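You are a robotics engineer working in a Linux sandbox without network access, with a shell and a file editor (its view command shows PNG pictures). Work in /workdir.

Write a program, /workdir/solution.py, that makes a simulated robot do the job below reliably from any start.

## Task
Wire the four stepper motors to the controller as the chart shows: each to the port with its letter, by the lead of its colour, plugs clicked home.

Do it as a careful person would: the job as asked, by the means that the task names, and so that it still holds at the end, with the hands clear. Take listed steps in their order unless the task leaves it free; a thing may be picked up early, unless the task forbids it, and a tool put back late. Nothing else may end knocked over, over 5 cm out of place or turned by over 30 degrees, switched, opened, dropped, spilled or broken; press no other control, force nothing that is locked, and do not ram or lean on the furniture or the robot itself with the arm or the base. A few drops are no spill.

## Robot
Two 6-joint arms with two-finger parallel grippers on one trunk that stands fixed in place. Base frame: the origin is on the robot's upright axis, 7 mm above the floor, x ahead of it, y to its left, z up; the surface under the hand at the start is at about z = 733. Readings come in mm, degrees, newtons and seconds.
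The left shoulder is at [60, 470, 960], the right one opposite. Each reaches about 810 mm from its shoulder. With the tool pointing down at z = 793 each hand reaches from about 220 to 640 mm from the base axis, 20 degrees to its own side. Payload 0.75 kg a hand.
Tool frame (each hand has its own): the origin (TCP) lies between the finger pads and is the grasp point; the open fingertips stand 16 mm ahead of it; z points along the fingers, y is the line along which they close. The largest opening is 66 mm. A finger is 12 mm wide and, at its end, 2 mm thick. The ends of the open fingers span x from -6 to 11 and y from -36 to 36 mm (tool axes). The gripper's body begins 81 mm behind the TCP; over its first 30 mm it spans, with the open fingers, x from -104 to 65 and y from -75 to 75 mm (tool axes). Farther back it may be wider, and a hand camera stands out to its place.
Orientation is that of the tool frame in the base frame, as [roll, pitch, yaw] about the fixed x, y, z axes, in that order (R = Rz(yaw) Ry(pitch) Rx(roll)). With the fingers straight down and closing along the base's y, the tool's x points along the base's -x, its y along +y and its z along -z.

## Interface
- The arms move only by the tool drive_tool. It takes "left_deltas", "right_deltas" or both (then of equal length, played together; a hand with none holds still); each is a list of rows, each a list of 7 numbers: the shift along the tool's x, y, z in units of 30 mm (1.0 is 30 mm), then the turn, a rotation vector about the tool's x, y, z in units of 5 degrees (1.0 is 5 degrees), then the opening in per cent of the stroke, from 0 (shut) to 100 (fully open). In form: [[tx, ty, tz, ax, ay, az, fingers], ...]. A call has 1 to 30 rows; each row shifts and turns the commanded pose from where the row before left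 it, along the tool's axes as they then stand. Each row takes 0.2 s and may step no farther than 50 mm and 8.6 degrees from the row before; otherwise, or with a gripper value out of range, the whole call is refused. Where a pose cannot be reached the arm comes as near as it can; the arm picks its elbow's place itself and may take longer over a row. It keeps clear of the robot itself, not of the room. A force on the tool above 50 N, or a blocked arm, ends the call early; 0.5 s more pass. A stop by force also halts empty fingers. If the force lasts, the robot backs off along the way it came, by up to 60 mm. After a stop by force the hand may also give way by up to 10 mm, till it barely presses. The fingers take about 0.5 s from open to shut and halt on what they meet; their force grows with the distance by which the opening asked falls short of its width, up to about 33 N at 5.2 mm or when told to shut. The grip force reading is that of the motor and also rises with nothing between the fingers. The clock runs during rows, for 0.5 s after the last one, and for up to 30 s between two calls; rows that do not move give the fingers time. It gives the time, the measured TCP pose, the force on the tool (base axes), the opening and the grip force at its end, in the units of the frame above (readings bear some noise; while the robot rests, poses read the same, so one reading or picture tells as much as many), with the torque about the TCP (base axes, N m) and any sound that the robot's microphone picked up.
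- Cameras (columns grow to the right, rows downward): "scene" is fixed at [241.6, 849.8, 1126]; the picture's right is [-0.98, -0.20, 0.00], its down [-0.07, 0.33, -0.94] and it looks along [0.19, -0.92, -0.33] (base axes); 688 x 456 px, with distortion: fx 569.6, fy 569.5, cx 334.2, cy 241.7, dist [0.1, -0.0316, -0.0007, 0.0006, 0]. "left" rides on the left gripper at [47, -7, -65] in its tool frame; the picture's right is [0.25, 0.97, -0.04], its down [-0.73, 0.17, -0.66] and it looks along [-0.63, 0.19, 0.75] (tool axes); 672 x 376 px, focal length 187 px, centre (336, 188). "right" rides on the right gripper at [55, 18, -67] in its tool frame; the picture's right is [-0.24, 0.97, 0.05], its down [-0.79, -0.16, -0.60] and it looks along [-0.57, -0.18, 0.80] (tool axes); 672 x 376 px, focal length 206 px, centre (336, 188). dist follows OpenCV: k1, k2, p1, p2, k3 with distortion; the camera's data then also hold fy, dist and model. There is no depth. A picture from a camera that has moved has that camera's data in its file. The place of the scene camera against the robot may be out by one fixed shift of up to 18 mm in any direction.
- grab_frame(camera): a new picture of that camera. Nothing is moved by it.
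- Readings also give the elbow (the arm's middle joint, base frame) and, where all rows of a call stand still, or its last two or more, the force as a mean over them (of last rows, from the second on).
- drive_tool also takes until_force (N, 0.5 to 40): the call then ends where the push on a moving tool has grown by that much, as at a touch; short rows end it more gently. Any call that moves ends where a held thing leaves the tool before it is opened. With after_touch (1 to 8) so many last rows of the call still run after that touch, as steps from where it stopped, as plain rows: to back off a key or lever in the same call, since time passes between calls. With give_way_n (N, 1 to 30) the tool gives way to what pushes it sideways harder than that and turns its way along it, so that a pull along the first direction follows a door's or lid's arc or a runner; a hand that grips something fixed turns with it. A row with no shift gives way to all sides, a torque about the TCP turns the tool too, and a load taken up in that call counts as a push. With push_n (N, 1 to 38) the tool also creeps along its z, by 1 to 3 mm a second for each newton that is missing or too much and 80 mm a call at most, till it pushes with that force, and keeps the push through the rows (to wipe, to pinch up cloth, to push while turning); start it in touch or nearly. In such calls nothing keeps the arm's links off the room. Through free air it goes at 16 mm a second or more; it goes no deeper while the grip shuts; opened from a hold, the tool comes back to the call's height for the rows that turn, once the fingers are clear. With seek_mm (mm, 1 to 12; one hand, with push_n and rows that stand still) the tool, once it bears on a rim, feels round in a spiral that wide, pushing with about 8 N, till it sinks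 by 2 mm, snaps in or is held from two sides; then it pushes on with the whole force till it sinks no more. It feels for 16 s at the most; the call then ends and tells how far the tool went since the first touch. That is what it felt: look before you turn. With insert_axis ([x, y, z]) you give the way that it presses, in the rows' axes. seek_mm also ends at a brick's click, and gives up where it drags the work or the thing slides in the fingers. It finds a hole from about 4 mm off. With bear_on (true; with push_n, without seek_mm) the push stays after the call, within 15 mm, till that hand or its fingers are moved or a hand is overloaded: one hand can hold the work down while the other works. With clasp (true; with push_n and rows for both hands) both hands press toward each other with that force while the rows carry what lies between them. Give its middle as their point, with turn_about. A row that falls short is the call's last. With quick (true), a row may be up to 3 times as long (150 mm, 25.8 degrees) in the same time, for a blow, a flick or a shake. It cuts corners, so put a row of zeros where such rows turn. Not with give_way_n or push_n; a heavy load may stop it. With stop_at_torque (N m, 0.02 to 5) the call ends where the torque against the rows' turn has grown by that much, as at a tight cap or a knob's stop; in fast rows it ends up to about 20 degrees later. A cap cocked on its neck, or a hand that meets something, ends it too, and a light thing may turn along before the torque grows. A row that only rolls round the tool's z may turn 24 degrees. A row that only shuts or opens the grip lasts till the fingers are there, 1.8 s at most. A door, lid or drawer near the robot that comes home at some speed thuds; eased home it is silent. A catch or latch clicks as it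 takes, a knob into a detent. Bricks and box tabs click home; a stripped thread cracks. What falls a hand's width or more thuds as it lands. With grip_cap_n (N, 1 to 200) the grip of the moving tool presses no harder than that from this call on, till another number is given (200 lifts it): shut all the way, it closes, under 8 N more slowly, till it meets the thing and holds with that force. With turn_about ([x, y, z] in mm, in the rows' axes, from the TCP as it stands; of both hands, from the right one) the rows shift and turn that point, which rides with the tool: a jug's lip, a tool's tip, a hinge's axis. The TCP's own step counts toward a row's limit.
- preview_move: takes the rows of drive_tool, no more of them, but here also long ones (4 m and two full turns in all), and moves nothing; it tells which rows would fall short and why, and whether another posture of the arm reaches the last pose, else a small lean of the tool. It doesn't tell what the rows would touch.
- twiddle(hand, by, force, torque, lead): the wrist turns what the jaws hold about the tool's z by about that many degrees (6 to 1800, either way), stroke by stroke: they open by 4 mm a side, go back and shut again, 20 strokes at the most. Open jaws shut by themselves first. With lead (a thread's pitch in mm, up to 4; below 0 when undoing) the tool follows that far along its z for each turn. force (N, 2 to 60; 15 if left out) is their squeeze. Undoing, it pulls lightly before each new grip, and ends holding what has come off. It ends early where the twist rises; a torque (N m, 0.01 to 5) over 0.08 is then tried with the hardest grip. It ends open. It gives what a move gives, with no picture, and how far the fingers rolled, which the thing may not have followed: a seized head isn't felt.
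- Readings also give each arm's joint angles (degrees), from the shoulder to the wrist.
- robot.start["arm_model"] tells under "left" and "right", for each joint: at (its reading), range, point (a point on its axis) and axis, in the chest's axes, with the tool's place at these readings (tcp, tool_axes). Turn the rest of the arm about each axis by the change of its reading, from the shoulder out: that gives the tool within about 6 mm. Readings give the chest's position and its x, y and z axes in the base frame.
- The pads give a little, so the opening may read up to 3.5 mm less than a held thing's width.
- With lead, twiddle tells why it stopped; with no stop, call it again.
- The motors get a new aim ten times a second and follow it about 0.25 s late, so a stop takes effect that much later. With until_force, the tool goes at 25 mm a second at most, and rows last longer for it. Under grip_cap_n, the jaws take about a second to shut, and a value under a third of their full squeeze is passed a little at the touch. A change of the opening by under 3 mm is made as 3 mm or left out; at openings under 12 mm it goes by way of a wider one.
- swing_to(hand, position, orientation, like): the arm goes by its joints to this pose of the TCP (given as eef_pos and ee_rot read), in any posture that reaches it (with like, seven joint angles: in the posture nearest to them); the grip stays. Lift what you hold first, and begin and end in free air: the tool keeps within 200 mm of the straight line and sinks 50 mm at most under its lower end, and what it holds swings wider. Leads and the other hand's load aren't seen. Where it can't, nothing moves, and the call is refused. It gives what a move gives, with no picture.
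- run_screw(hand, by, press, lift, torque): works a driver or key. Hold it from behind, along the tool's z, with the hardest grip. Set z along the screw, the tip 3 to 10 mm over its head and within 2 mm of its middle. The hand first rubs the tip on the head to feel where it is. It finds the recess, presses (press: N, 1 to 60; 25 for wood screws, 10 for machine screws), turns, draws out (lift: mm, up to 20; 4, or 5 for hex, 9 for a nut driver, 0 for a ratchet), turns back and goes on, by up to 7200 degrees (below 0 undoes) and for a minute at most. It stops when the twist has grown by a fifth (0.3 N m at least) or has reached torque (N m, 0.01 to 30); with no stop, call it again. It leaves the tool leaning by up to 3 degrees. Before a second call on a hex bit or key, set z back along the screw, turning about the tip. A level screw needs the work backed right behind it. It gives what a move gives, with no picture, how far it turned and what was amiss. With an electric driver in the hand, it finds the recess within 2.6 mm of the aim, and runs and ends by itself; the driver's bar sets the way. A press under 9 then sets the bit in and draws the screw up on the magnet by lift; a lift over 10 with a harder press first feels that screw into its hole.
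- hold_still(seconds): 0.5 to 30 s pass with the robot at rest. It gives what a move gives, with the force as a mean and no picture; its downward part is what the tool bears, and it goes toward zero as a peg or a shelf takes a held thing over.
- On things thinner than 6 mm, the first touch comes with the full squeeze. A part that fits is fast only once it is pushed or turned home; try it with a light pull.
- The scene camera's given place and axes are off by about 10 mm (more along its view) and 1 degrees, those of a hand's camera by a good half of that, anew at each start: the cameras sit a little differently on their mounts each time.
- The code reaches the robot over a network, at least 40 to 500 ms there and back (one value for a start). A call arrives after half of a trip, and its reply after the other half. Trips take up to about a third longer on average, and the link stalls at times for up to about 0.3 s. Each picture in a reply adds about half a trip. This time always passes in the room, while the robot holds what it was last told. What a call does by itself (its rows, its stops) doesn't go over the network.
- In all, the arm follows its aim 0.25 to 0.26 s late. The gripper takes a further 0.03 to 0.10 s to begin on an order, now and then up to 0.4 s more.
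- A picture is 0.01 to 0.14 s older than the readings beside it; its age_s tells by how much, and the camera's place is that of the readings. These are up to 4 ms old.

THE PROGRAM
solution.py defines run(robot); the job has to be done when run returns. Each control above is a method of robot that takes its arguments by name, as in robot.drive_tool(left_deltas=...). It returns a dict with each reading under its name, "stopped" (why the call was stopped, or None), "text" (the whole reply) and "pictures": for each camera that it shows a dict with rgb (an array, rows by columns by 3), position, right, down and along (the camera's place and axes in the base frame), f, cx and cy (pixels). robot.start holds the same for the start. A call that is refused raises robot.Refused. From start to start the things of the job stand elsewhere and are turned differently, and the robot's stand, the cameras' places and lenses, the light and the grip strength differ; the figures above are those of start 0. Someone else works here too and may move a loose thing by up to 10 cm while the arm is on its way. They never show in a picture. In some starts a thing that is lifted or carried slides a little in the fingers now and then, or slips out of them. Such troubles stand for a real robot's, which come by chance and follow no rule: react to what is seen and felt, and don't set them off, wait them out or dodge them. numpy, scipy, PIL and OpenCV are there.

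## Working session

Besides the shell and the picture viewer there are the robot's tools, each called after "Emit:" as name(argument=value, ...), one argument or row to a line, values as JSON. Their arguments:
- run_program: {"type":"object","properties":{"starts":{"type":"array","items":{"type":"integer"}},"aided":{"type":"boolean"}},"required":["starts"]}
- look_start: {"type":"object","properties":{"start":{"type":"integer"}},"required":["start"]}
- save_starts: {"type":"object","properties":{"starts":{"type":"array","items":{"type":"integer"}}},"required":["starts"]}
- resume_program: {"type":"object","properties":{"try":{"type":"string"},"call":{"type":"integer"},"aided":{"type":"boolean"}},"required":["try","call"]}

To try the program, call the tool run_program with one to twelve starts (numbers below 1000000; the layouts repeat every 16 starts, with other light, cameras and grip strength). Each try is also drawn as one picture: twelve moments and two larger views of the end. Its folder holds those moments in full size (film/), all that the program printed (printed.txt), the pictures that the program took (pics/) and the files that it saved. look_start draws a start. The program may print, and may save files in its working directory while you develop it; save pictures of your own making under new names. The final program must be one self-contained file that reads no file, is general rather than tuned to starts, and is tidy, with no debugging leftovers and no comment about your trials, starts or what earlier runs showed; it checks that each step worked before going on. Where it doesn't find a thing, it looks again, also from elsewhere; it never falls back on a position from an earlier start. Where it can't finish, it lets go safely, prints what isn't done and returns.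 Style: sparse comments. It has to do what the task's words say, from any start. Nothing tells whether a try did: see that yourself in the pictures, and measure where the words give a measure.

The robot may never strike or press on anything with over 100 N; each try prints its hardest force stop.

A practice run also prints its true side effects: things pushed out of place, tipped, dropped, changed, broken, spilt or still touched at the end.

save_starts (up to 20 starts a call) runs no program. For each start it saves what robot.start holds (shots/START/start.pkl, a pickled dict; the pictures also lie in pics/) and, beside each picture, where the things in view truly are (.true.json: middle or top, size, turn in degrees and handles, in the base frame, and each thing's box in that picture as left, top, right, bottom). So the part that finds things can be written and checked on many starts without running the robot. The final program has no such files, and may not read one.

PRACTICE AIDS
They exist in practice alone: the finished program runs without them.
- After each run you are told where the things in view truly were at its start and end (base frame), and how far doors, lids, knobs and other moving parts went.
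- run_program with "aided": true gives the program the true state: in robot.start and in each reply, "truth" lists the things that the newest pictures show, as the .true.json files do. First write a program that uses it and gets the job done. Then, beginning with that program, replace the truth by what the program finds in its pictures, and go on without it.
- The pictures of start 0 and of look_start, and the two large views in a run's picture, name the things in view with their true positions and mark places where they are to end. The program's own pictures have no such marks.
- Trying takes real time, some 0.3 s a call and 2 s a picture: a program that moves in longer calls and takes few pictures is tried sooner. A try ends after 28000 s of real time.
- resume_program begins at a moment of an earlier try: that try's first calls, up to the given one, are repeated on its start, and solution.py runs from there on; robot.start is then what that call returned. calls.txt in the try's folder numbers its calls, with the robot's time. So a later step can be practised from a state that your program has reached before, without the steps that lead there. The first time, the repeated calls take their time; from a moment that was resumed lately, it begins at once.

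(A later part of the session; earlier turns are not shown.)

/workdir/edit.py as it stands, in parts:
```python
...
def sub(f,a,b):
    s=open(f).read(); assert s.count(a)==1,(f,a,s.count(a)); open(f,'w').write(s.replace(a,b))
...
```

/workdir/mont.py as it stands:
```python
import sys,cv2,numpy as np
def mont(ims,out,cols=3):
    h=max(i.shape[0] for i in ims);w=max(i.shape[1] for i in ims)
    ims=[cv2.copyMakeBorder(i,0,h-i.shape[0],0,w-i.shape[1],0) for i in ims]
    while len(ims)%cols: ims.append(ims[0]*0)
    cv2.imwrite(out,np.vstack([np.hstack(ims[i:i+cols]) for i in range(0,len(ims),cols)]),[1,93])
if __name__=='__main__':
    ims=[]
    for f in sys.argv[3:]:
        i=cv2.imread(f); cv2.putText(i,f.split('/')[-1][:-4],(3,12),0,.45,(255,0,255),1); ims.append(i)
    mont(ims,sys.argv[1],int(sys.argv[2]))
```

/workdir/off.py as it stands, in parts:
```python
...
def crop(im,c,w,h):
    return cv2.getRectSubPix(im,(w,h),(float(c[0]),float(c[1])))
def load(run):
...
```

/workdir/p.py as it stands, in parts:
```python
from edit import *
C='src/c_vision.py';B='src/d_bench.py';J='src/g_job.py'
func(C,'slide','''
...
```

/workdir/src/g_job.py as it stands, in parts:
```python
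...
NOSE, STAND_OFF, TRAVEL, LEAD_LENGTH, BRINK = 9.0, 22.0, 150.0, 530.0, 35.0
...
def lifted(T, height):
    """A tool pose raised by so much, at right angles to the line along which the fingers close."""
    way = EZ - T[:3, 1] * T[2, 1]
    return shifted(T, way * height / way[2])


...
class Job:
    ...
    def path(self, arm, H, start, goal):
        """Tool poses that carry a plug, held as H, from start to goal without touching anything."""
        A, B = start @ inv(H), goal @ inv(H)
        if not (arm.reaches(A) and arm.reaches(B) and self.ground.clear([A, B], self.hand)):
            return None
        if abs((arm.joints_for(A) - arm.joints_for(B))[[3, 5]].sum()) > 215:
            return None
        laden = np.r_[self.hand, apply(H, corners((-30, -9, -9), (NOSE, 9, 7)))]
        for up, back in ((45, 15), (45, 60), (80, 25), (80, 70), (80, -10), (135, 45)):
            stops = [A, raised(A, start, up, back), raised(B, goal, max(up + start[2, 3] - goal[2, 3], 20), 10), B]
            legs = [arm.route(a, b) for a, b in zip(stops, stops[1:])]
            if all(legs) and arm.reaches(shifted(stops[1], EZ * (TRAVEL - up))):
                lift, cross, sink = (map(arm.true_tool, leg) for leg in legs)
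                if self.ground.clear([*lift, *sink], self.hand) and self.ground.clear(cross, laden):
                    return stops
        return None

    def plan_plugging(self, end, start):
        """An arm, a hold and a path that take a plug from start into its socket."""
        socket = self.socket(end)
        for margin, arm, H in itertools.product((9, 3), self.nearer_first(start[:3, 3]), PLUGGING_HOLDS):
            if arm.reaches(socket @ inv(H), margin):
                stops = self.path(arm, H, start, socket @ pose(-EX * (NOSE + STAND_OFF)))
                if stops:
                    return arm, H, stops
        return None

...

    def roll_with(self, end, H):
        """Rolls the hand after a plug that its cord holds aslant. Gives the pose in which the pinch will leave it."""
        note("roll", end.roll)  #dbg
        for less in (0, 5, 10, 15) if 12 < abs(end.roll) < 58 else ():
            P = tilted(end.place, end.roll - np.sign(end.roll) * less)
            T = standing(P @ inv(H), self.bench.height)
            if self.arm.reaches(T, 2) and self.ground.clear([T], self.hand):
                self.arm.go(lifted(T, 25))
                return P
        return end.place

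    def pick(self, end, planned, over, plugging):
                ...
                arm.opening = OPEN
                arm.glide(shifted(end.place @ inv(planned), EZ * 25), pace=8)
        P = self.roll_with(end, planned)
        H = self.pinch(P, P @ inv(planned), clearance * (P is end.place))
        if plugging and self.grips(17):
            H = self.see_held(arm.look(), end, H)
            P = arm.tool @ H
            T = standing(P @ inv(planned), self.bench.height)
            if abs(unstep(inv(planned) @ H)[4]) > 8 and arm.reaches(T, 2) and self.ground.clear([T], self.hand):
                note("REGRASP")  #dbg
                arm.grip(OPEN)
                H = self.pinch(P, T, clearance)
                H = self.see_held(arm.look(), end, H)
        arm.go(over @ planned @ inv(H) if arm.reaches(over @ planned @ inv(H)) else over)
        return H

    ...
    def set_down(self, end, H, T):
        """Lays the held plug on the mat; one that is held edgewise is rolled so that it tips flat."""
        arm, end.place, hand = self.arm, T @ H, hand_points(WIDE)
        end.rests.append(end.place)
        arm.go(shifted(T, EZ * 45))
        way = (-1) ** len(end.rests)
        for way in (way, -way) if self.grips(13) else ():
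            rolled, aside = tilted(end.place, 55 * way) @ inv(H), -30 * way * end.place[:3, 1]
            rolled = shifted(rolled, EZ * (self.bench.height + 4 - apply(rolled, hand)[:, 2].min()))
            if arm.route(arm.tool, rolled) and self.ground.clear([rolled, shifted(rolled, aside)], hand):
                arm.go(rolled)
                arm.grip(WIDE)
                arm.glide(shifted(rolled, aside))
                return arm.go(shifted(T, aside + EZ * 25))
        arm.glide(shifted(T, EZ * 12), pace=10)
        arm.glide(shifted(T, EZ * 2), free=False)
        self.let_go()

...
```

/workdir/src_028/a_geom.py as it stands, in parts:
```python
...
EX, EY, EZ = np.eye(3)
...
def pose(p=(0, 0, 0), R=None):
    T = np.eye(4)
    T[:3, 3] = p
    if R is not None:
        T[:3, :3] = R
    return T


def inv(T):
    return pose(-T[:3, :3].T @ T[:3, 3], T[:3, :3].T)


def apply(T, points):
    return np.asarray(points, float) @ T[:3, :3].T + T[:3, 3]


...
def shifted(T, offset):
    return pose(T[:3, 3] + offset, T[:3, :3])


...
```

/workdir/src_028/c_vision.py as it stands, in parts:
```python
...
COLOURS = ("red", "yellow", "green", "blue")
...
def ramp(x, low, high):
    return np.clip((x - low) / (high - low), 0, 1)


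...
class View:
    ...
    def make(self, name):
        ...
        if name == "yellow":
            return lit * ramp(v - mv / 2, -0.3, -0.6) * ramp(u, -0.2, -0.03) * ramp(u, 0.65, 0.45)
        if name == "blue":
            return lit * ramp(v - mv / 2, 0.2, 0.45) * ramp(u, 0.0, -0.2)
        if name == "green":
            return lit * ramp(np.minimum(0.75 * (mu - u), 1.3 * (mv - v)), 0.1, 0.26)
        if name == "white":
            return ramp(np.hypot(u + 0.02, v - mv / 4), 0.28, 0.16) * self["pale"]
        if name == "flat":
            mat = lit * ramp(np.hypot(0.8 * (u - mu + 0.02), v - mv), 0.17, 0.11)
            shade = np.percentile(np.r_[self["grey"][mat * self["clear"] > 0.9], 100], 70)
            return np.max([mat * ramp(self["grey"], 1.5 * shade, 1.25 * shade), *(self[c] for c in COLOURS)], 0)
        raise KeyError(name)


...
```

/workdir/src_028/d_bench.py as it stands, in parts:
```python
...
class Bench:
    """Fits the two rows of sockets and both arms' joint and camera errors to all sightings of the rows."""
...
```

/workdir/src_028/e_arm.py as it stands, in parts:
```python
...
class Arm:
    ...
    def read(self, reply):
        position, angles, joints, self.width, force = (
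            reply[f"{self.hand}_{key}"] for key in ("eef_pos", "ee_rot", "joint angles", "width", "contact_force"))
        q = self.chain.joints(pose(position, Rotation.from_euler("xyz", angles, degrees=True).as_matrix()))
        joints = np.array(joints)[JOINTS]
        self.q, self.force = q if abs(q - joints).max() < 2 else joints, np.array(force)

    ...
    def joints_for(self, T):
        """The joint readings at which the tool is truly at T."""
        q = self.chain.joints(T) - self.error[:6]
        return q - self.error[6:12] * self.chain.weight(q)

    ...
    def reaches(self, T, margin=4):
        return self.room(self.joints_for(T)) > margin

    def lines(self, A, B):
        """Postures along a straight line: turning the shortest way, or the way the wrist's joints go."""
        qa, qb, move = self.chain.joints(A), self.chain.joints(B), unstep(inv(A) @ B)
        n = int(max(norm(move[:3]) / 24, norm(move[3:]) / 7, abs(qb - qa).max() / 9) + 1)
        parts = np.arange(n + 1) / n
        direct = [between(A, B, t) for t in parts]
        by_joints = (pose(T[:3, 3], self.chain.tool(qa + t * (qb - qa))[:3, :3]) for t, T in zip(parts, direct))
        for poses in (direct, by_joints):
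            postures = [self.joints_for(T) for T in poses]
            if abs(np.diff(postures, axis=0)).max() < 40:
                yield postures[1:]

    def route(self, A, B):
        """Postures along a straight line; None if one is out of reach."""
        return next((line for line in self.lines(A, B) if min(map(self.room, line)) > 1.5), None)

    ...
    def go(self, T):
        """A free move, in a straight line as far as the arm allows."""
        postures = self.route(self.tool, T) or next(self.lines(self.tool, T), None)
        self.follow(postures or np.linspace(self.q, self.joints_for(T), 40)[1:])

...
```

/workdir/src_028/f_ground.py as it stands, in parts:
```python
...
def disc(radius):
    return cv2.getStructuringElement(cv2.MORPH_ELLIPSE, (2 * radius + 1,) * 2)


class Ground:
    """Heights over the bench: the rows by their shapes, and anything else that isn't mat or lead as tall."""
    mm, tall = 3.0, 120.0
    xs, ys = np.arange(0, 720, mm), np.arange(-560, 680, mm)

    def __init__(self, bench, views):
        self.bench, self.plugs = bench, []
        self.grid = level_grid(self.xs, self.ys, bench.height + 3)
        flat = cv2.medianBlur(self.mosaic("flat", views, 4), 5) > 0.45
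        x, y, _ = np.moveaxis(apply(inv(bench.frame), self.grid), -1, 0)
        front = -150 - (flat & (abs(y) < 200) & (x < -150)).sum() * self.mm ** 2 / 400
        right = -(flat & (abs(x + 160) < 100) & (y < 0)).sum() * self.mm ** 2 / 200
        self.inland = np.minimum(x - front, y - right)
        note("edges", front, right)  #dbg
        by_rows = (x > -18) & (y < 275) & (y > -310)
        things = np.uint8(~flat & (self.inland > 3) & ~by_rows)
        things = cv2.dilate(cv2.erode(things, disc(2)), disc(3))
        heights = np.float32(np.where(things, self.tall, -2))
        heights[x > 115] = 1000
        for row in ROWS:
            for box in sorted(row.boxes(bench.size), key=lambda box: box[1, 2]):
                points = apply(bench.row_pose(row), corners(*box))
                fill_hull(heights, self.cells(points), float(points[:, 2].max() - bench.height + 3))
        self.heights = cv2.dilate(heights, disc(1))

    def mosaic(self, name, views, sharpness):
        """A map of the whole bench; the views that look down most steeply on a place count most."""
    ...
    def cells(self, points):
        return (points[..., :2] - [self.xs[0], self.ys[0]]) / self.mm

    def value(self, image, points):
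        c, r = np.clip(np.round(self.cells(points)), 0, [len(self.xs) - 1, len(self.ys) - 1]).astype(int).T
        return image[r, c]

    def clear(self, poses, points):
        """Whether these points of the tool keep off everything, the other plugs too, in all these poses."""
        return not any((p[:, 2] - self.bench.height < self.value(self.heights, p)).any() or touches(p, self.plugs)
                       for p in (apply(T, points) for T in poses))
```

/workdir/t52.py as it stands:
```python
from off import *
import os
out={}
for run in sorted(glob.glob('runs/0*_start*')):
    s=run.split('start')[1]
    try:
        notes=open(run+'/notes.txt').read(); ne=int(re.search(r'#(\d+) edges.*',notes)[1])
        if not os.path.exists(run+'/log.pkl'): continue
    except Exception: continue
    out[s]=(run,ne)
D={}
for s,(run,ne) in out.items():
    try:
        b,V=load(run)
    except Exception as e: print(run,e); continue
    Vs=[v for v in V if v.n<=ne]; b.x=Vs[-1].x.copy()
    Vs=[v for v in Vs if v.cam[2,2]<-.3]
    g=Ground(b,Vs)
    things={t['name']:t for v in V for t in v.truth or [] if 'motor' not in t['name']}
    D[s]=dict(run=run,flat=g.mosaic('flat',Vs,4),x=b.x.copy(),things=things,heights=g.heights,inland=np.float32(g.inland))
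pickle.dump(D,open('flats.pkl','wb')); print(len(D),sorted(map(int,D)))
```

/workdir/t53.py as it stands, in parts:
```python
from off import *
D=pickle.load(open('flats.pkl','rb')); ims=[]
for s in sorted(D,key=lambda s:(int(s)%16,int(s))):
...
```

```bash
cd /workdir && python3 - <<'E'
from edit import *
a,f,g='src/e_arm.py','src/f_ground.py','src/g_job.py'
sub(a,'''    def lines(self, A, B):''','''    def spin(self, A, B):
        """How far the wrist's joints turn the hand about its length between two poses."""
        return abs((self.joints_for(A) - self.joints_for(B))[[3, 5]].sum())

    def lines(self, A, B):''')
sub(g,'''        if not (arm.reaches(A) and arm.reaches(B) and self.ground.clear([A, B], self.hand)):
            return None
        if abs((arm.joints_for(A) - arm.joints_for(B))[[3, 5]].sum()) > 215:
            return None
''','''        if not (arm.reaches(A) and arm.reaches(B) and arm.spin(A, B) < 215 and self.ground.clear([A, B], self.hand)):
            return None
''')
sub(g,'''            if arm.route(arm.tool, rolled) and self.ground.clear([rolled, shifted(rolled, aside)], hand):
''','''            near = arm.spin(arm.tool, rolled) < 120 and arm.route(arm.tool, rolled)
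            if near and self.ground.clear([rolled, shifted(rolled, aside)], hand):
''')
sub(g,'''            if self.arm.reaches(T, 2) and self.ground.clear([T], self.hand):
                self.arm.go(lifted(T, 25))''','''            if self.handy(T):
                self.arm.go(lifted(T, 25))''')
sub(g,''' > 8 and arm.reaches(T, 2) and self.ground.clear([T], self.hand):''',''' > 8 and self.handy(T):''')
sub(g,'''    def roll_with(self, end, H):''','''    def handy(self, T):
        """Whether the hand can take up a pose close by without swinging round."""
        return self.arm.reaches(T, 2) and self.arm.spin(self.arm.tool, T) < 120 and self.ground.clear([T], self.hand)

    def roll_with(self, end, H):''')
sub(g,'''            if arm.reaches(socket @ inv(H), margin):
                stops = self.path''','''            mouth = socket @ pose(-EX * NOSE) @ inv(H)
            if arm.reaches(socket @ inv(H), margin) and self.ground.clear([mouth], self.hand):
                stops = self.path''')
sub(f,'''        front = -150 - (flat & (abs(y) < 200) & (x < -150)).sum() * self.mm ** 2 / 400
        right = -(flat & (abs(x + 160) < 100) & (y < 0)).sum() * self.mm ** 2 / 200
''','''        front = mat_edge(flat, x, (abs(y) < 200) & (x < -100))
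        right = mat_edge(flat, y, (abs(x + 160) < 100) & (y < 0))
''')
sub(f,'''        things = cv2.dilate(cv2.erode(things, disc(2)), disc(3))
''','''        # Where the leads lie, small patches are the plugs' white noses.
        things = cv2.dilate(np.where(y < 290, cv2.erode(things, disc(4)), cv2.erode(things, disc(2))), disc(3))
''')
sub(f,'''class Ground:''','''def mat_edge(flat, coordinate, band):
    """The coordinate that best parts the mat from what lies below it, within a band across the edge."""
    order = np.argsort(-coordinate[band])
    return coordinate[band][order][np.cumsum(flat[band][order] - 0.6).argmax()]


class Ground:''')
E
cat > t55.py <<'E'
from off import *
D=pickle.load(open('flats.pkl','rb')); ims=[]; E=[]
import off
off.note=lambda *a:E.append(np.round(a[1:]).astype(int).tolist())
for s in sorted(D,key=lambda s:(int(s)%16,int(s))):
    d=D[s]; b=Bench(); b.x=d['x']; Ground.mosaic=lambda *a:d['flat']; g=Ground(b,[])
    a=cv2.applyColorMap(np.uint8(np.clip(g.heights+20+20*(g.inland>0),0,170)*1.5),cv2.COLORMAP_VIRIDIS)
    a[(d['heights']==120)&(g.heights<100)]=(255,0,255)
    for n,t in d['things'].items():
        if 'caddy' not in n: cv2.circle(a,tuple(g.cells(np.array(t['centre'])).round().astype(int).tolist()),int(round(min(t['size'][:2])/6)),(0,0,255),1)
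    a=np.ascontiguousarray(a.transpose(1,0,2)[::-1,::-1][:185,:390]); a=cv2.resize(a,None,fx=.7,fy=.7,interpolation=cv2.INTER_AREA); cv2.putText(a,s,(235,120),0,.5,(255,255,255),1); ims.append(a)
while len(ims)%6: ims.append(ims[0]*0)
cv2.imwrite('v/m.jpg',np.vstack([np.hstack(ims[i:i+6]) for i in range(0,len(ims),6)]),[1,90]); print(E)
E
python3 t55.py
```

```text
[[-299, -349], [-298, -348], [-298, -348], [-299, -348], [-298, -347], [-297, -346], [-300, -348], [-300, -348], [-300, -348], [-301, -349], [-299, -349], [-300, -348], [-301, -348], [-299, -349], [-299, -348], [-300, -349], [-299, -348], [-299, -348], [-301, -351], [-301, -349], [-301, -350], [-302, -349], [-300, -348], [-300, -348], [-300, -348], [-301, -348], [-300, -349], [-300, -348], [-300, -348], [-298, -347], [-299, -349], [-298, -349], [-298, -349], [-299, -349], [-299, -349], [-300, -349], [-299, -350], [-299, -349], [-299, -349], [-299, -349], [-297, -346], [-297, -347], [-301, -349], [-300, -349], [-299, -347], [-299, -347], [-301, -349], [-302, -349]]
```

View /workdir/v/m.jpg

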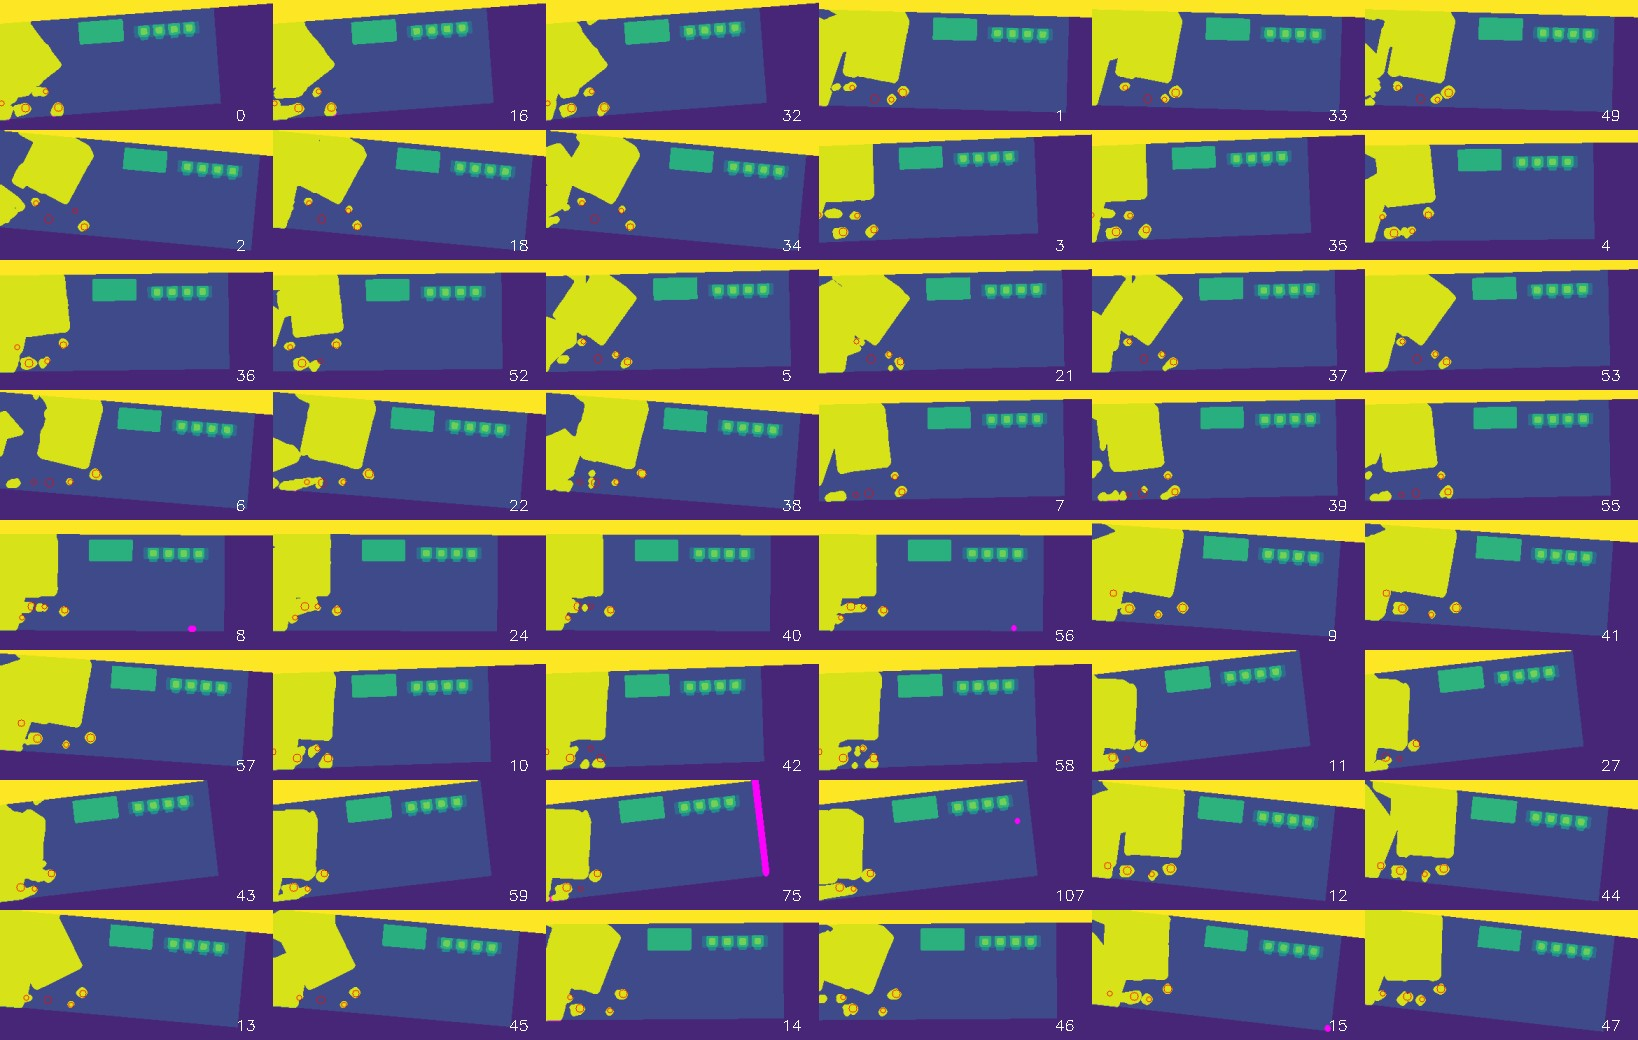

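```bash
cd /workdir && python3 - <<'E'
from edit import *
c,f='src/c_vision.py','src/f_ground.py'
sub(c,'''        if name == "flat":
            mat =''','''        if name == "mat":
            mat =''')
sub(c,'''            return np.max([mat * ramp(self["grey"], 1.5 * shade, 1.25 * shade), *(self[c] for c in COLOURS)], 0)
''','''            return mat * ramp(self["grey"], 1.5 * shade, 1.25 * shade)
        if name == "flat":
            return np.max([self[part] for part in ("mat", *COLOURS)], 0)
''')
E
sed -i "s/flat=g.mosaic('flat',Vs,4),/flat=g.mosaic('flat',Vs,4),mat=g.mosaic('mat',Vs,4),plugs=[P for v in Vs for P in truth_plugs(v)],/" t52.py; time python3 t52.py; python3 - <<'E'
from off import *
D=pickle.load(open('flats.pkl','rb')); o={}
for s,d in D.items():
    b=Bench(); b.x=d['x']
    p=max((apply(inv(b.frame)@P,EX*9) for P in d['plugs']),key=lambda p:p[1])
    o[int(s)%16]=(s,p[:2].round(),[apply(inv(b.frame),d['things'][n]['centre'])[:2].round() for n in ('dropper bottle','dusting brush','grease pot')])
for k in sorted(o): print(k,*o[k])
E
```

```text
48 [0, 1, 2, 3, 4, 5, 6, 7, 8, 9, 10, 11, 12, 13, 14, 15, 16, 18, 21, 22, 24, 27, 32, 33, 34, 35, 36, 37, 38, 39, 40, 41, 42, 43, 44, 45, 46, 47, 49, 52, 53, 55, 56, 57, 58, 59, 75, 107]
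0 32 [-132.  295.] [array([-263.,  347.]), array([-191.,  397.]), array([-257.,  487.])]
1 49 [-247.  283.] [array([-236.,  354.]), array([-267.,  401.]), array([-266.,  473.])]
2 34 [-185.  322.] [array([-265.,  375.]), array([-201.,  418.]), array([-248.,  528.])]
3 35 [-73. 266.] [array([-256.,  358.]), array([-193.,  422.]), array([-260.,  485.])]
4 52 [-288.  319.] [array([-188.,  361.]), array([-256.,  432.]), array([-265.,  510.])]
5 53 [-143.  335.] [array([-264.,  352.]), array([-231.,  401.]), array([-251.,  478.])]
6 38 [-216.  287.] [array([-202.,  306.]), array([-245.,  414.]), array([-256.,  503.])]
7 55 [-46. 331.] [array([-268.,  348.]), array([-204.,  379.]), array([-271.,  488.])]
8 56 [-112.  321.] [array([-212.,  337.]), array([-198.,  422.]), array([-196.,  476.])]
9 57 [-93. 295.] [array([-223.,  305.]), array([-258.,  409.]), array([-240.,  534.])]
10 58 [-245.  312.] [array([-258.,  351.]), array([-214.,  395.]), array([-255.,  482.])]
11 75 [-222.  296.] [array([-206.,  361.]), array([-263.,  441.]), array([-250.,  498.])]
12 44 [-194.  231.] [array([-229.,  327.]), array([-261.,  404.]), array([-257.,  510.])]
13 45 [-202.  280.] [array([-216.,  326.]), array([-270.,  372.]), array([-258.,  472.])]
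14 46 [-133.  273.] [array([-186.,  340.]), array([-257.,  397.]), array([-247.,  528.])]
15 47 [-126.  332.] [array([-201.,  366.]), array([-253.,  439.]), array([-248.,  503.])]
real	3m57.275s
user	3m55.914s
sys	0m3.914s
```

```bash
cd /workdir && python3 - <<'E'
from edit import *
f='src/f_ground.py'
sub(f,'''        flat = cv2.medianBlur(self.mosaic("flat", views, 4), 5) > 0.45
        x, y, _ = np.moveaxis(apply(inv(bench.frame), self.grid), -1, 0)
''','''        x, y, _ = np.moveaxis(apply(inv(bench.frame), self.grid), -1, 0)
        flat = cv2.medianBlur(np.where(y < 350, self.mosaic("flat", views, 4), self.mosaic("mat", views, 4)), 5) > 0.45
''')
E
sed -i "s/Ground.mosaic=lambda \*a:d\['flat'\]/Ground.mosaic=lambda s,n,*a:d[n]/" t55.py; python3 t55.py >/dev/null
```

```text
(no output)
```

View /workdir/v/m.jpg

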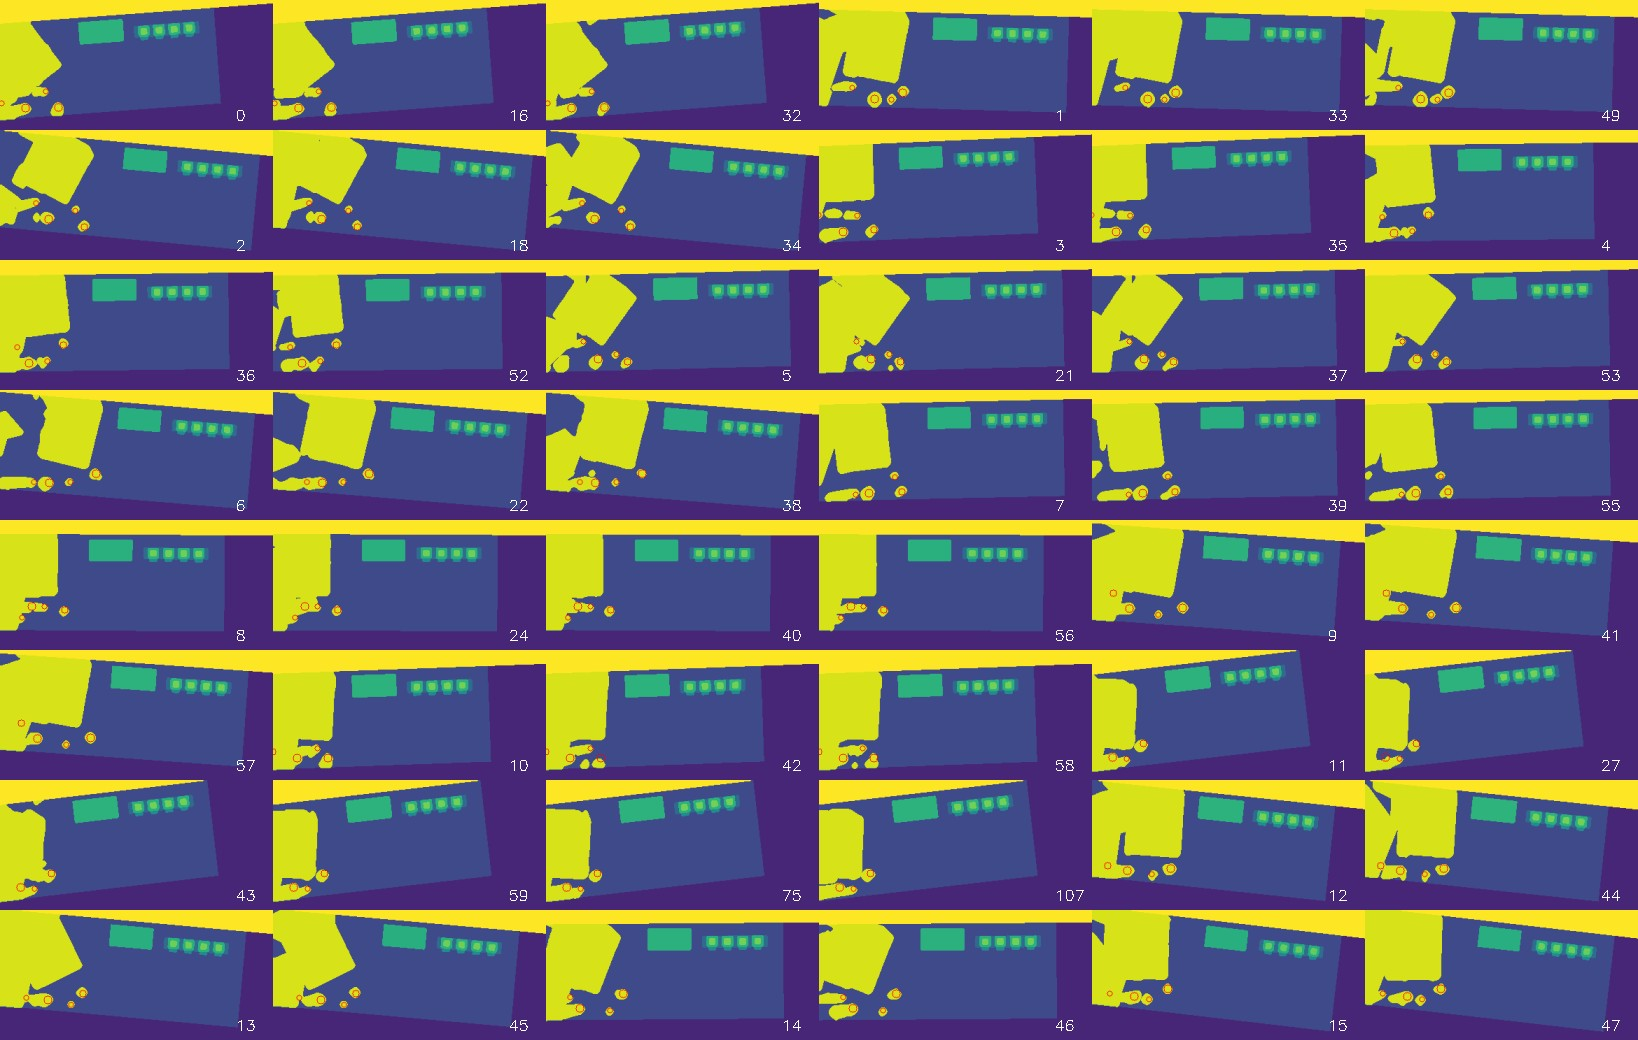

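```bash
cd /workdir && cat > t56.py <<'E'
from off import *
D=pickle.load(open('flats.pkl','rb')); ims=[]; R={}
for s in sorted(D,key=lambda s:(int(s)%16,int(s))):
    d=D[s]; b=Bench(); b.x=d['x']; Ground.mosaic=lambda s,n,*a:d[n]; g=Ground(b,[])
    m=np.uint8(g.heights>100); sd=(cv2.distanceTransform(m,cv2.DIST_L2,5)-cv2.distanceTransform(1-m,cv2.DIST_L2,5)-(m-.5))*3
    for n in ('dropper bottle','dusting brush'):
        t=d['things'][n]; ang=np.radians(np.arange(-150,61,10)); pts=np.array(t['centre'])+t['size'][0]/2*np.c_[np.cos(ang),np.sin(ang),0*ang]
        R.setdefault(n,[]).append((round(float(g.value(sd,pts).min())),int(s)))
    c=g.cells(np.array(d['things']['dropper bottle']['centre']))
    im=np.dstack([np.uint8(d['flat']*255),np.uint8(d['mat']*255),m*120]); im=cv2.resize(crop(im,c,40,40),None,fx=3.4,fy=3.4,interpolation=cv2.INTER_NEAREST); cv2.circle(im,(68,68),19,(255,255,255),1)
    im=np.ascontiguousarray(im.transpose(1,0,2)[::-1,::-1]); cv2.putText(im,s,(100,130),0,.5,(0,0,255),1); ims.append(im)
for n in R: print(n,sorted(R[n]))
cv2.imwrite('v/m.jpg',np.vstack([np.hstack(ims[i:i+12]) for i in range(0,len(ims),12)]),[1,90])
E
python3 t56.py
```

```text
dropper bottle [(-20, 42), (-7, 27), (-4, 21), (-3, 11), (-3, 58), (-2, 7), (-2, 8), (-2, 14), (-2, 24), (-2, 38), (-2, 40), (-2, 43), (-2, 46), (-2, 56), (-2, 59), (-2, 75), (2, 0), (2, 1), (2, 2), (2, 3), (2, 4), (2, 5), (2, 6), (2, 10), (2, 13), (2, 15), (2, 16), (2, 18), (2, 22), (2, 32), (2, 34), (2, 36), (2, 37), (2, 39), (2, 44), (2, 45), (2, 47), (2, 52), (2, 53), (2, 107), (3, 9), (3, 41), (3, 49), (3, 57), (4, 12), (4, 33), (4, 35), (4, 55)]
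dusting brush [(-3, 5), (-3, 8), (-3, 10), (-3, 14), (-3, 21), (-3, 24), (-3, 38), (-3, 40), (-3, 42), (-3, 56), (-2, 0), (-2, 2), (-2, 6), (-2, 7), (-2, 11), (-2, 12), (-2, 13), (-2, 16), (-2, 18), (-2, 22), (-2, 32), (-2, 34), (-2, 37), (-2, 39), (-2, 43), (-2, 44), (-2, 45), (-2, 46), (-2, 47), (-2, 49), (-2, 55), (-2, 58), (-2, 59), (-2, 75), (-2, 107), (2, 1), (2, 3), (2, 4), (2, 9), (2, 15), (2, 27), (2, 33), (2, 35), (2, 36), (2, 52), (2, 53), (2, 57), (3, 41)]
```

View /workdir/v/m.jpg

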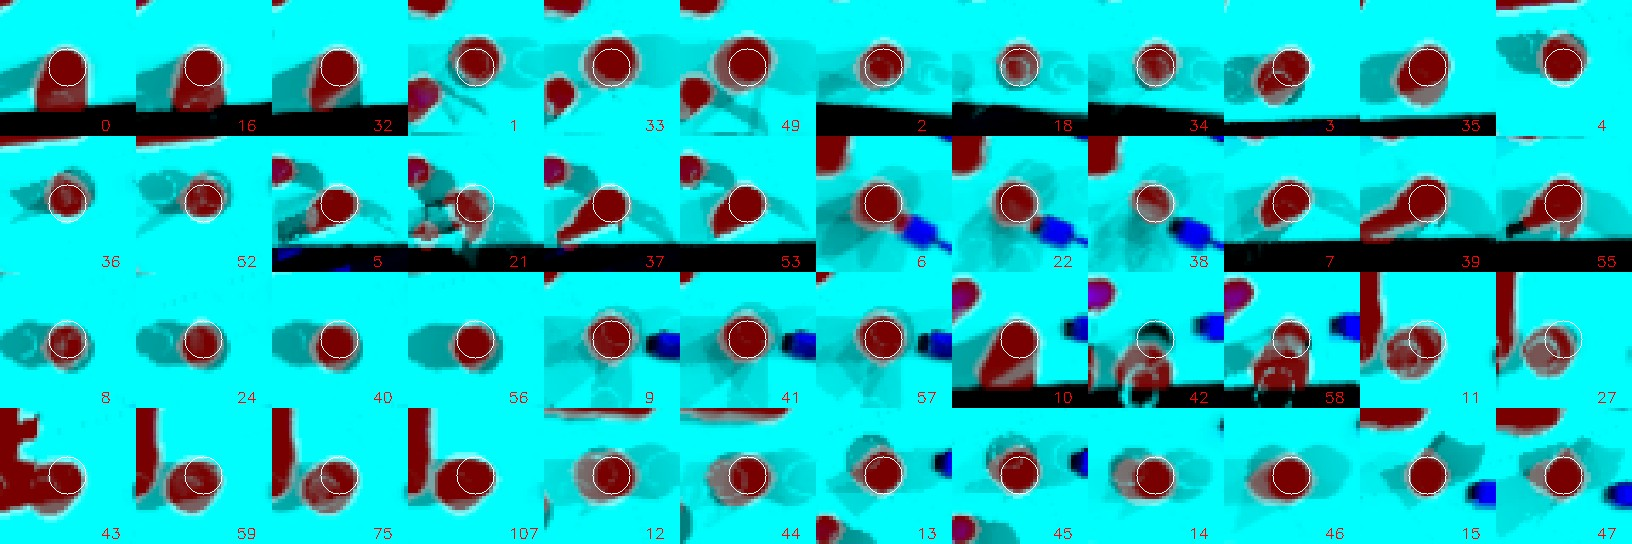

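```bash
cd /workdir && python3 - <<'E'
from edit import *
f='src/f_ground.py'
sub(f,'''        things = cv2.dilate(np.where(y < 290, cv2.erode(things, disc(4)), cv2.erode(things, disc(2))), disc(3))
''','''        things = np.where(y < 290, things, cv2.dilate(things, disc(2)))
        things = cv2.dilate(cv2.erode(things, disc(2), iterations=2), disc(3))
''')
E
python3 t56.py; cp v/m.jpg v/n.jpg; python3 t55.py > /dev/null; sed -n '/^class Ground/,/def mosaic/p' src/f_ground.py
```

```text
dropper bottle [(-7, 27), (-7, 42), (-4, 21), (-3, 11), (-2, 6), (-2, 7), (-2, 8), (-2, 9), (-2, 14), (-2, 22), (-2, 24), (-2, 38), (-2, 40), (-2, 41), (-2, 43), (-2, 46), (-2, 56), (-2, 57), (-2, 59), (-2, 75), (2, 0), (2, 1), (2, 2), (2, 3), (2, 4), (2, 5), (2, 10), (2, 13), (2, 15), (2, 16), (2, 18), (2, 32), (2, 34), (2, 36), (2, 37), (2, 39), (2, 44), (2, 45), (2, 47), (2, 52), (2, 53), (2, 58), (2, 107), (3, 49), (4, 12), (4, 33), (4, 35), (4, 55)]
dusting brush [(-3, 5), (-3, 8), (-3, 10), (-3, 14), (-3, 21), (-3, 24), (-3, 38), (-3, 40), (-3, 42), (-3, 56), (-2, 0), (-2, 2), (-2, 6), (-2, 7), (-2, 11), (-2, 12), (-2, 13), (-2, 16), (-2, 18), (-2, 22), (-2, 32), (-2, 34), (-2, 37), (-2, 39), (-2, 43), (-2, 44), (-2, 45), (-2, 46), (-2, 47), (-2, 49), (-2, 55), (-2, 58), (-2, 59), (-2, 75), (-2, 107), (2, 1), (2, 3), (2, 4), (2, 9), (2, 15), (2, 27), (2, 33), (2, 35), (2, 36), (2, 52), (2, 53), (2, 57), (3, 41)]
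class Ground:
    """Heights over the bench: the rows by their shapes, and anything else that isn't mat or lead as tall."""
    mm, tall = 3.0, 120.0
    xs, ys = np.arange(0, 720, mm), np.arange(-560, 680, mm)

    def __init__(self, bench, views):
        self.bench, self.plugs = bench, []
        self.grid = level_grid(self.xs, self.ys, bench.height + 3)
        x, y, _ = np.moveaxis(apply(inv(bench.frame), self.grid), -1, 0)
        flat = cv2.medianBlur(np.where(y < 350, self.mosaic("flat", views, 4), self.mosaic("mat", views, 4)), 5) > 0.45
        front = mat_edge(flat, x, (abs(y) < 200) & (x < -100))
        right = mat_edge(flat, y, (abs(x + 160) < 100) & (y < 0))
        self.inland = np.minimum(x - front, y - right)
        note("edges", front, right)  #dbg
        by_rows = (x > -18) & (y < 275) & (y > -310)
        things = np.uint8(~flat & (self.inland > 3) & ~by_rows)
        # Where the leads lie, small patches are the plugs' white noses.
        things = np.where(y < 290, things, cv2.dilate(things, disc(2)))
        things = cv2.dilate(cv2.erode(things, disc(2), iterations=2), disc(3))
        heights = np.float32(np.where(things, self.tall, -2))
        heights[x > 115] = 1000
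        for row in ROWS:
            for box in sorted(row.boxes(bench.size), key=lambda box: box[1, 2]):
                points = apply(bench.row_pose(row), corners(*box))
                fill_hull(heights, self.cells(points), float(points[:, 2].max() - bench.height + 3))
        self.heights = cv2.dilate(heights, disc(1))

    def mosaic(self, name, views, sharpness):
```

View /workdir/v/m.jpg

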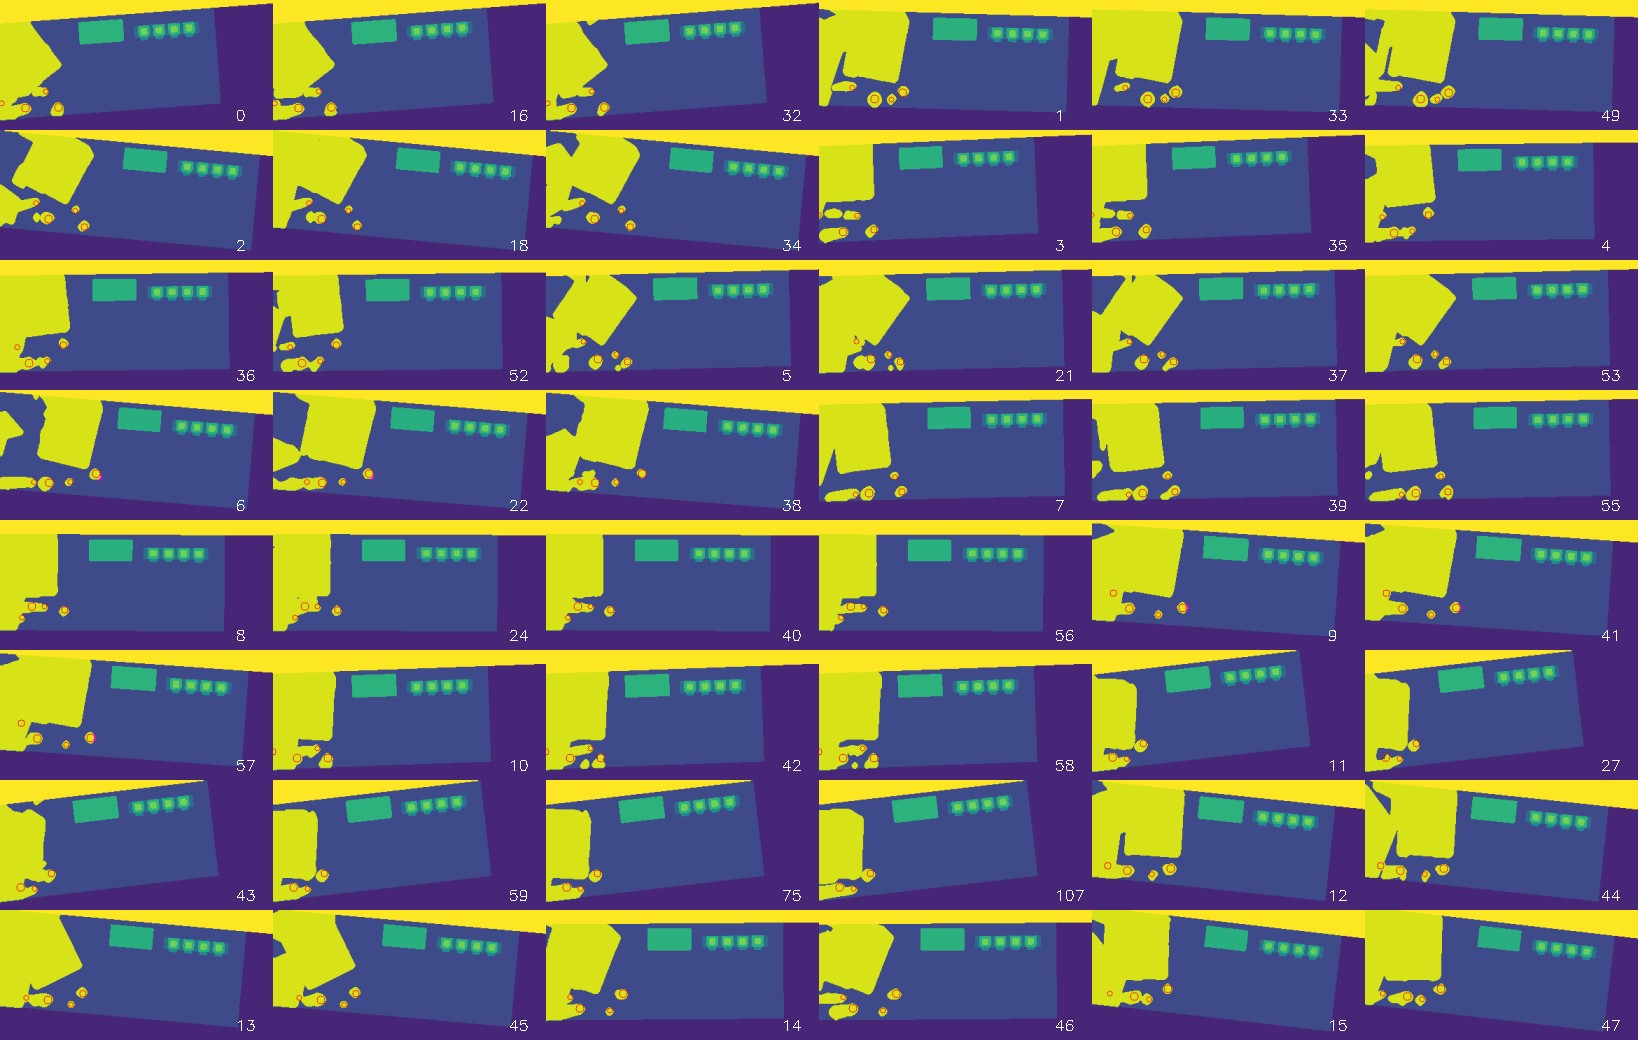

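```bash
cd /workdir && python3 - <<'E'
from edit import *
f='src/f_ground.py'
sub(f,'''        flat = cv2.medianBlur(np.where(y < 350, self.mosaic("flat", views, 4), self.mosaic("mat", views, 4)), 5) > 0.45
''','''        before_rows, among_leads = y < 277, y < 350
        flat = np.where(among_leads, self.mosaic("flat", views, 4), self.mosaic("mat", views, 4))
        flat = cv2.medianBlur(flat, 5) > 0.45
''')
sub(f,'''        by_rows = (x > -18) & (y < 275) & (y > -310)
''','''        by_rows = (x > -18) & before_rows & (y > -310)
''')
sub(f,'''        # Where the leads lie, small patches are the plugs' white noses.
        things = np.where(y < 290, things,''','''        # In front of the rows, small patches are the plugs' white noses; elsewhere they count.
        things = np.where(before_rows, things,''')
E
python3 t56.py | cut -c1-250; python3 - <<'E'
import glob,re,collections
C=collections.Counter()
for d in sorted(glob.glob('runs/02[12679]_*')):
    try: t=open(d+'/notes.txt').read()
    except: continue
    S=collections.defaultdict(list)
    for m in re.finditer(r'#(\d+) WORK (.*?) \[(.*?)\] (\S+) (\w+) (\w+)',t): S[m[2]].append((m[5][0],m[1],[round(float(x)) for x in m[3].split()[:2]],round(float(m[4])),m[6][0]))
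    for k,v in S.items():
        q=''.join(x[0] for x in v); C[q]+=1
        if 'MM' in q: print(d[5:],k,v)
print(C)
E
```

```text
dropper bottle [(-7, 27), (-7, 42), (-4, 21), (-3, 11), (-2, 7), (-2, 8), (-2, 14), (-2, 24), (-2, 38), (-2, 40), (-2, 43), (-2, 46), (-2, 56), (-2, 59), (-2, 75), (2, 0), (2, 1), (2, 2), (2, 3), (2, 4), (2, 5), (2, 6), (2, 10), (2, 13), (2, 15), (2,
dusting brush [(-3, 5), (-3, 8), (-3, 10), (-3, 14), (-3, 21), (-3, 24), (-3, 38), (-3, 40), (-3, 42), (-3, 56), (-2, 0), (-2, 2), (-2, 6), (-2, 7), (-2, 11), (-2, 12), (-2, 13), (-2, 16), (-2, 18), (-2, 22), (-2, 32), (-2, 34), (-2, 37), (-2, 39), (
021_start21 red lead to X of the motors [('M', '64', [557, -304], -102, 'r'), ('M', '82', [557, -303], -103, 'r'), ('D', '99', [520, -299], -118, 'F'), ('P', '117', [402, -232], -146, 'r')]
021_start27 blue lead to E of the controller [('D', '232', [405, 256], 154, 'F'), ('D', '249', [402, 207], -179, 'F'), ('M', '266', [453, 118], -145, 'l'), ('M', '285', [452, 120], -147, 'l'), ('P', '494', [423, 209], 65, 'l'), ('P', '504', [420, 209], 63, 'l')]
022_start37 red lead to X of the motors [('D', '103', [543, -232], -84, 'N'), ('M', '118', [446, -227], -72, 'r'), ('M', '325', [449, -225], -77, 'r'), ('P', '345', [410, -170], -58, 'r')]
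022_start43 red lead to X of the motors [('D', '64', [556, -147], -80, 'N'), ('M', '83', [458, -113], -118, 'r'), ('M', '100', [458, -112], -120, 'r'), ('D', '110', [457, -112], -120, 'F'), ('M', '449', [486, -42], -91, 'r'), ('M', '457', [487, -43], -92, 'r'), ('D', '465', [486, -42], -92, 'F'), ('M', '483', [473, -9], -71, 'l'), ('P', '505', [460, 14], -18, 'l')]
022_start43 green lead to Z of the motors [('M', '295', [428, -132], -76, 'r'), ('M', '318', [354, -118], -74, 'r'), ('P', '337', [393, -45], -33, 'l')]
029_start59 red lead to X of the motors [('M', '156', [533, -112], -83, 'r'), ('M', '180', [432, -56], -47, 'r'), ('P', '199', [504, -68], -26, 'r')]
029_start75 red lead to X of the motors [('D', '64', [549, -165], -95, 'N'), ('D', '78', [550, -164], -96, 'N'), ('M', '96', [530, -137], -69, 'r'), ('M', '120', [456, -77], -26, 'r'), ('M', '459', [452, -72], -77, 'r'), ('M', '481', [428, -46], -47, 'r'), ('P', '502', [464, -73], -41, 'l')]
029_start75 blue lead to E of the controller [('D', '220', [404, 257], 156, 'F'), ('M', '237', [396, 198], -174, 'l'), ('P', '258', [374, 150], -167, 'l'), ('P', '274', [373, 149], -167, 'l'), ('D', '537', [375, 136], -155, 'F'), ('M', '555', [381, 14], -121, 'l'), ('M', '576', [367, -10], -67, 'r'), ('M', '599', [340, -19], -70, 'r'), ('M', '623', [331, -10], -63, 'r'), ('M', '645', [333, -54], -59, 'r'), ('P', '667', [365, -54], -48, 'l')]
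Counter({'P': 195, 'MP': 40, 'DP': 15, 'PP': 4, 'DMP': 3, 'M': 3, 'MMP': 2, 'DDMP': 2, 'MMDP': 1, 'DDMMPP': 1, 'D': 1, 'DMMP': 1, 'DDDDDDDDDDDDDDDDDDDDDDDD': 1, 'DPDMP': 1, 'DMMDMMDMP': 1, 'MPP': 1, 'DDP': 1, 'PPDPPDDDPP': 1, 'PMP': 1, 'PPPPPPPPPPPPPPPPPPPPPPPP': 1, 'DDMMMMP': 1, 'DMPPDMMMMMP': 1})
```

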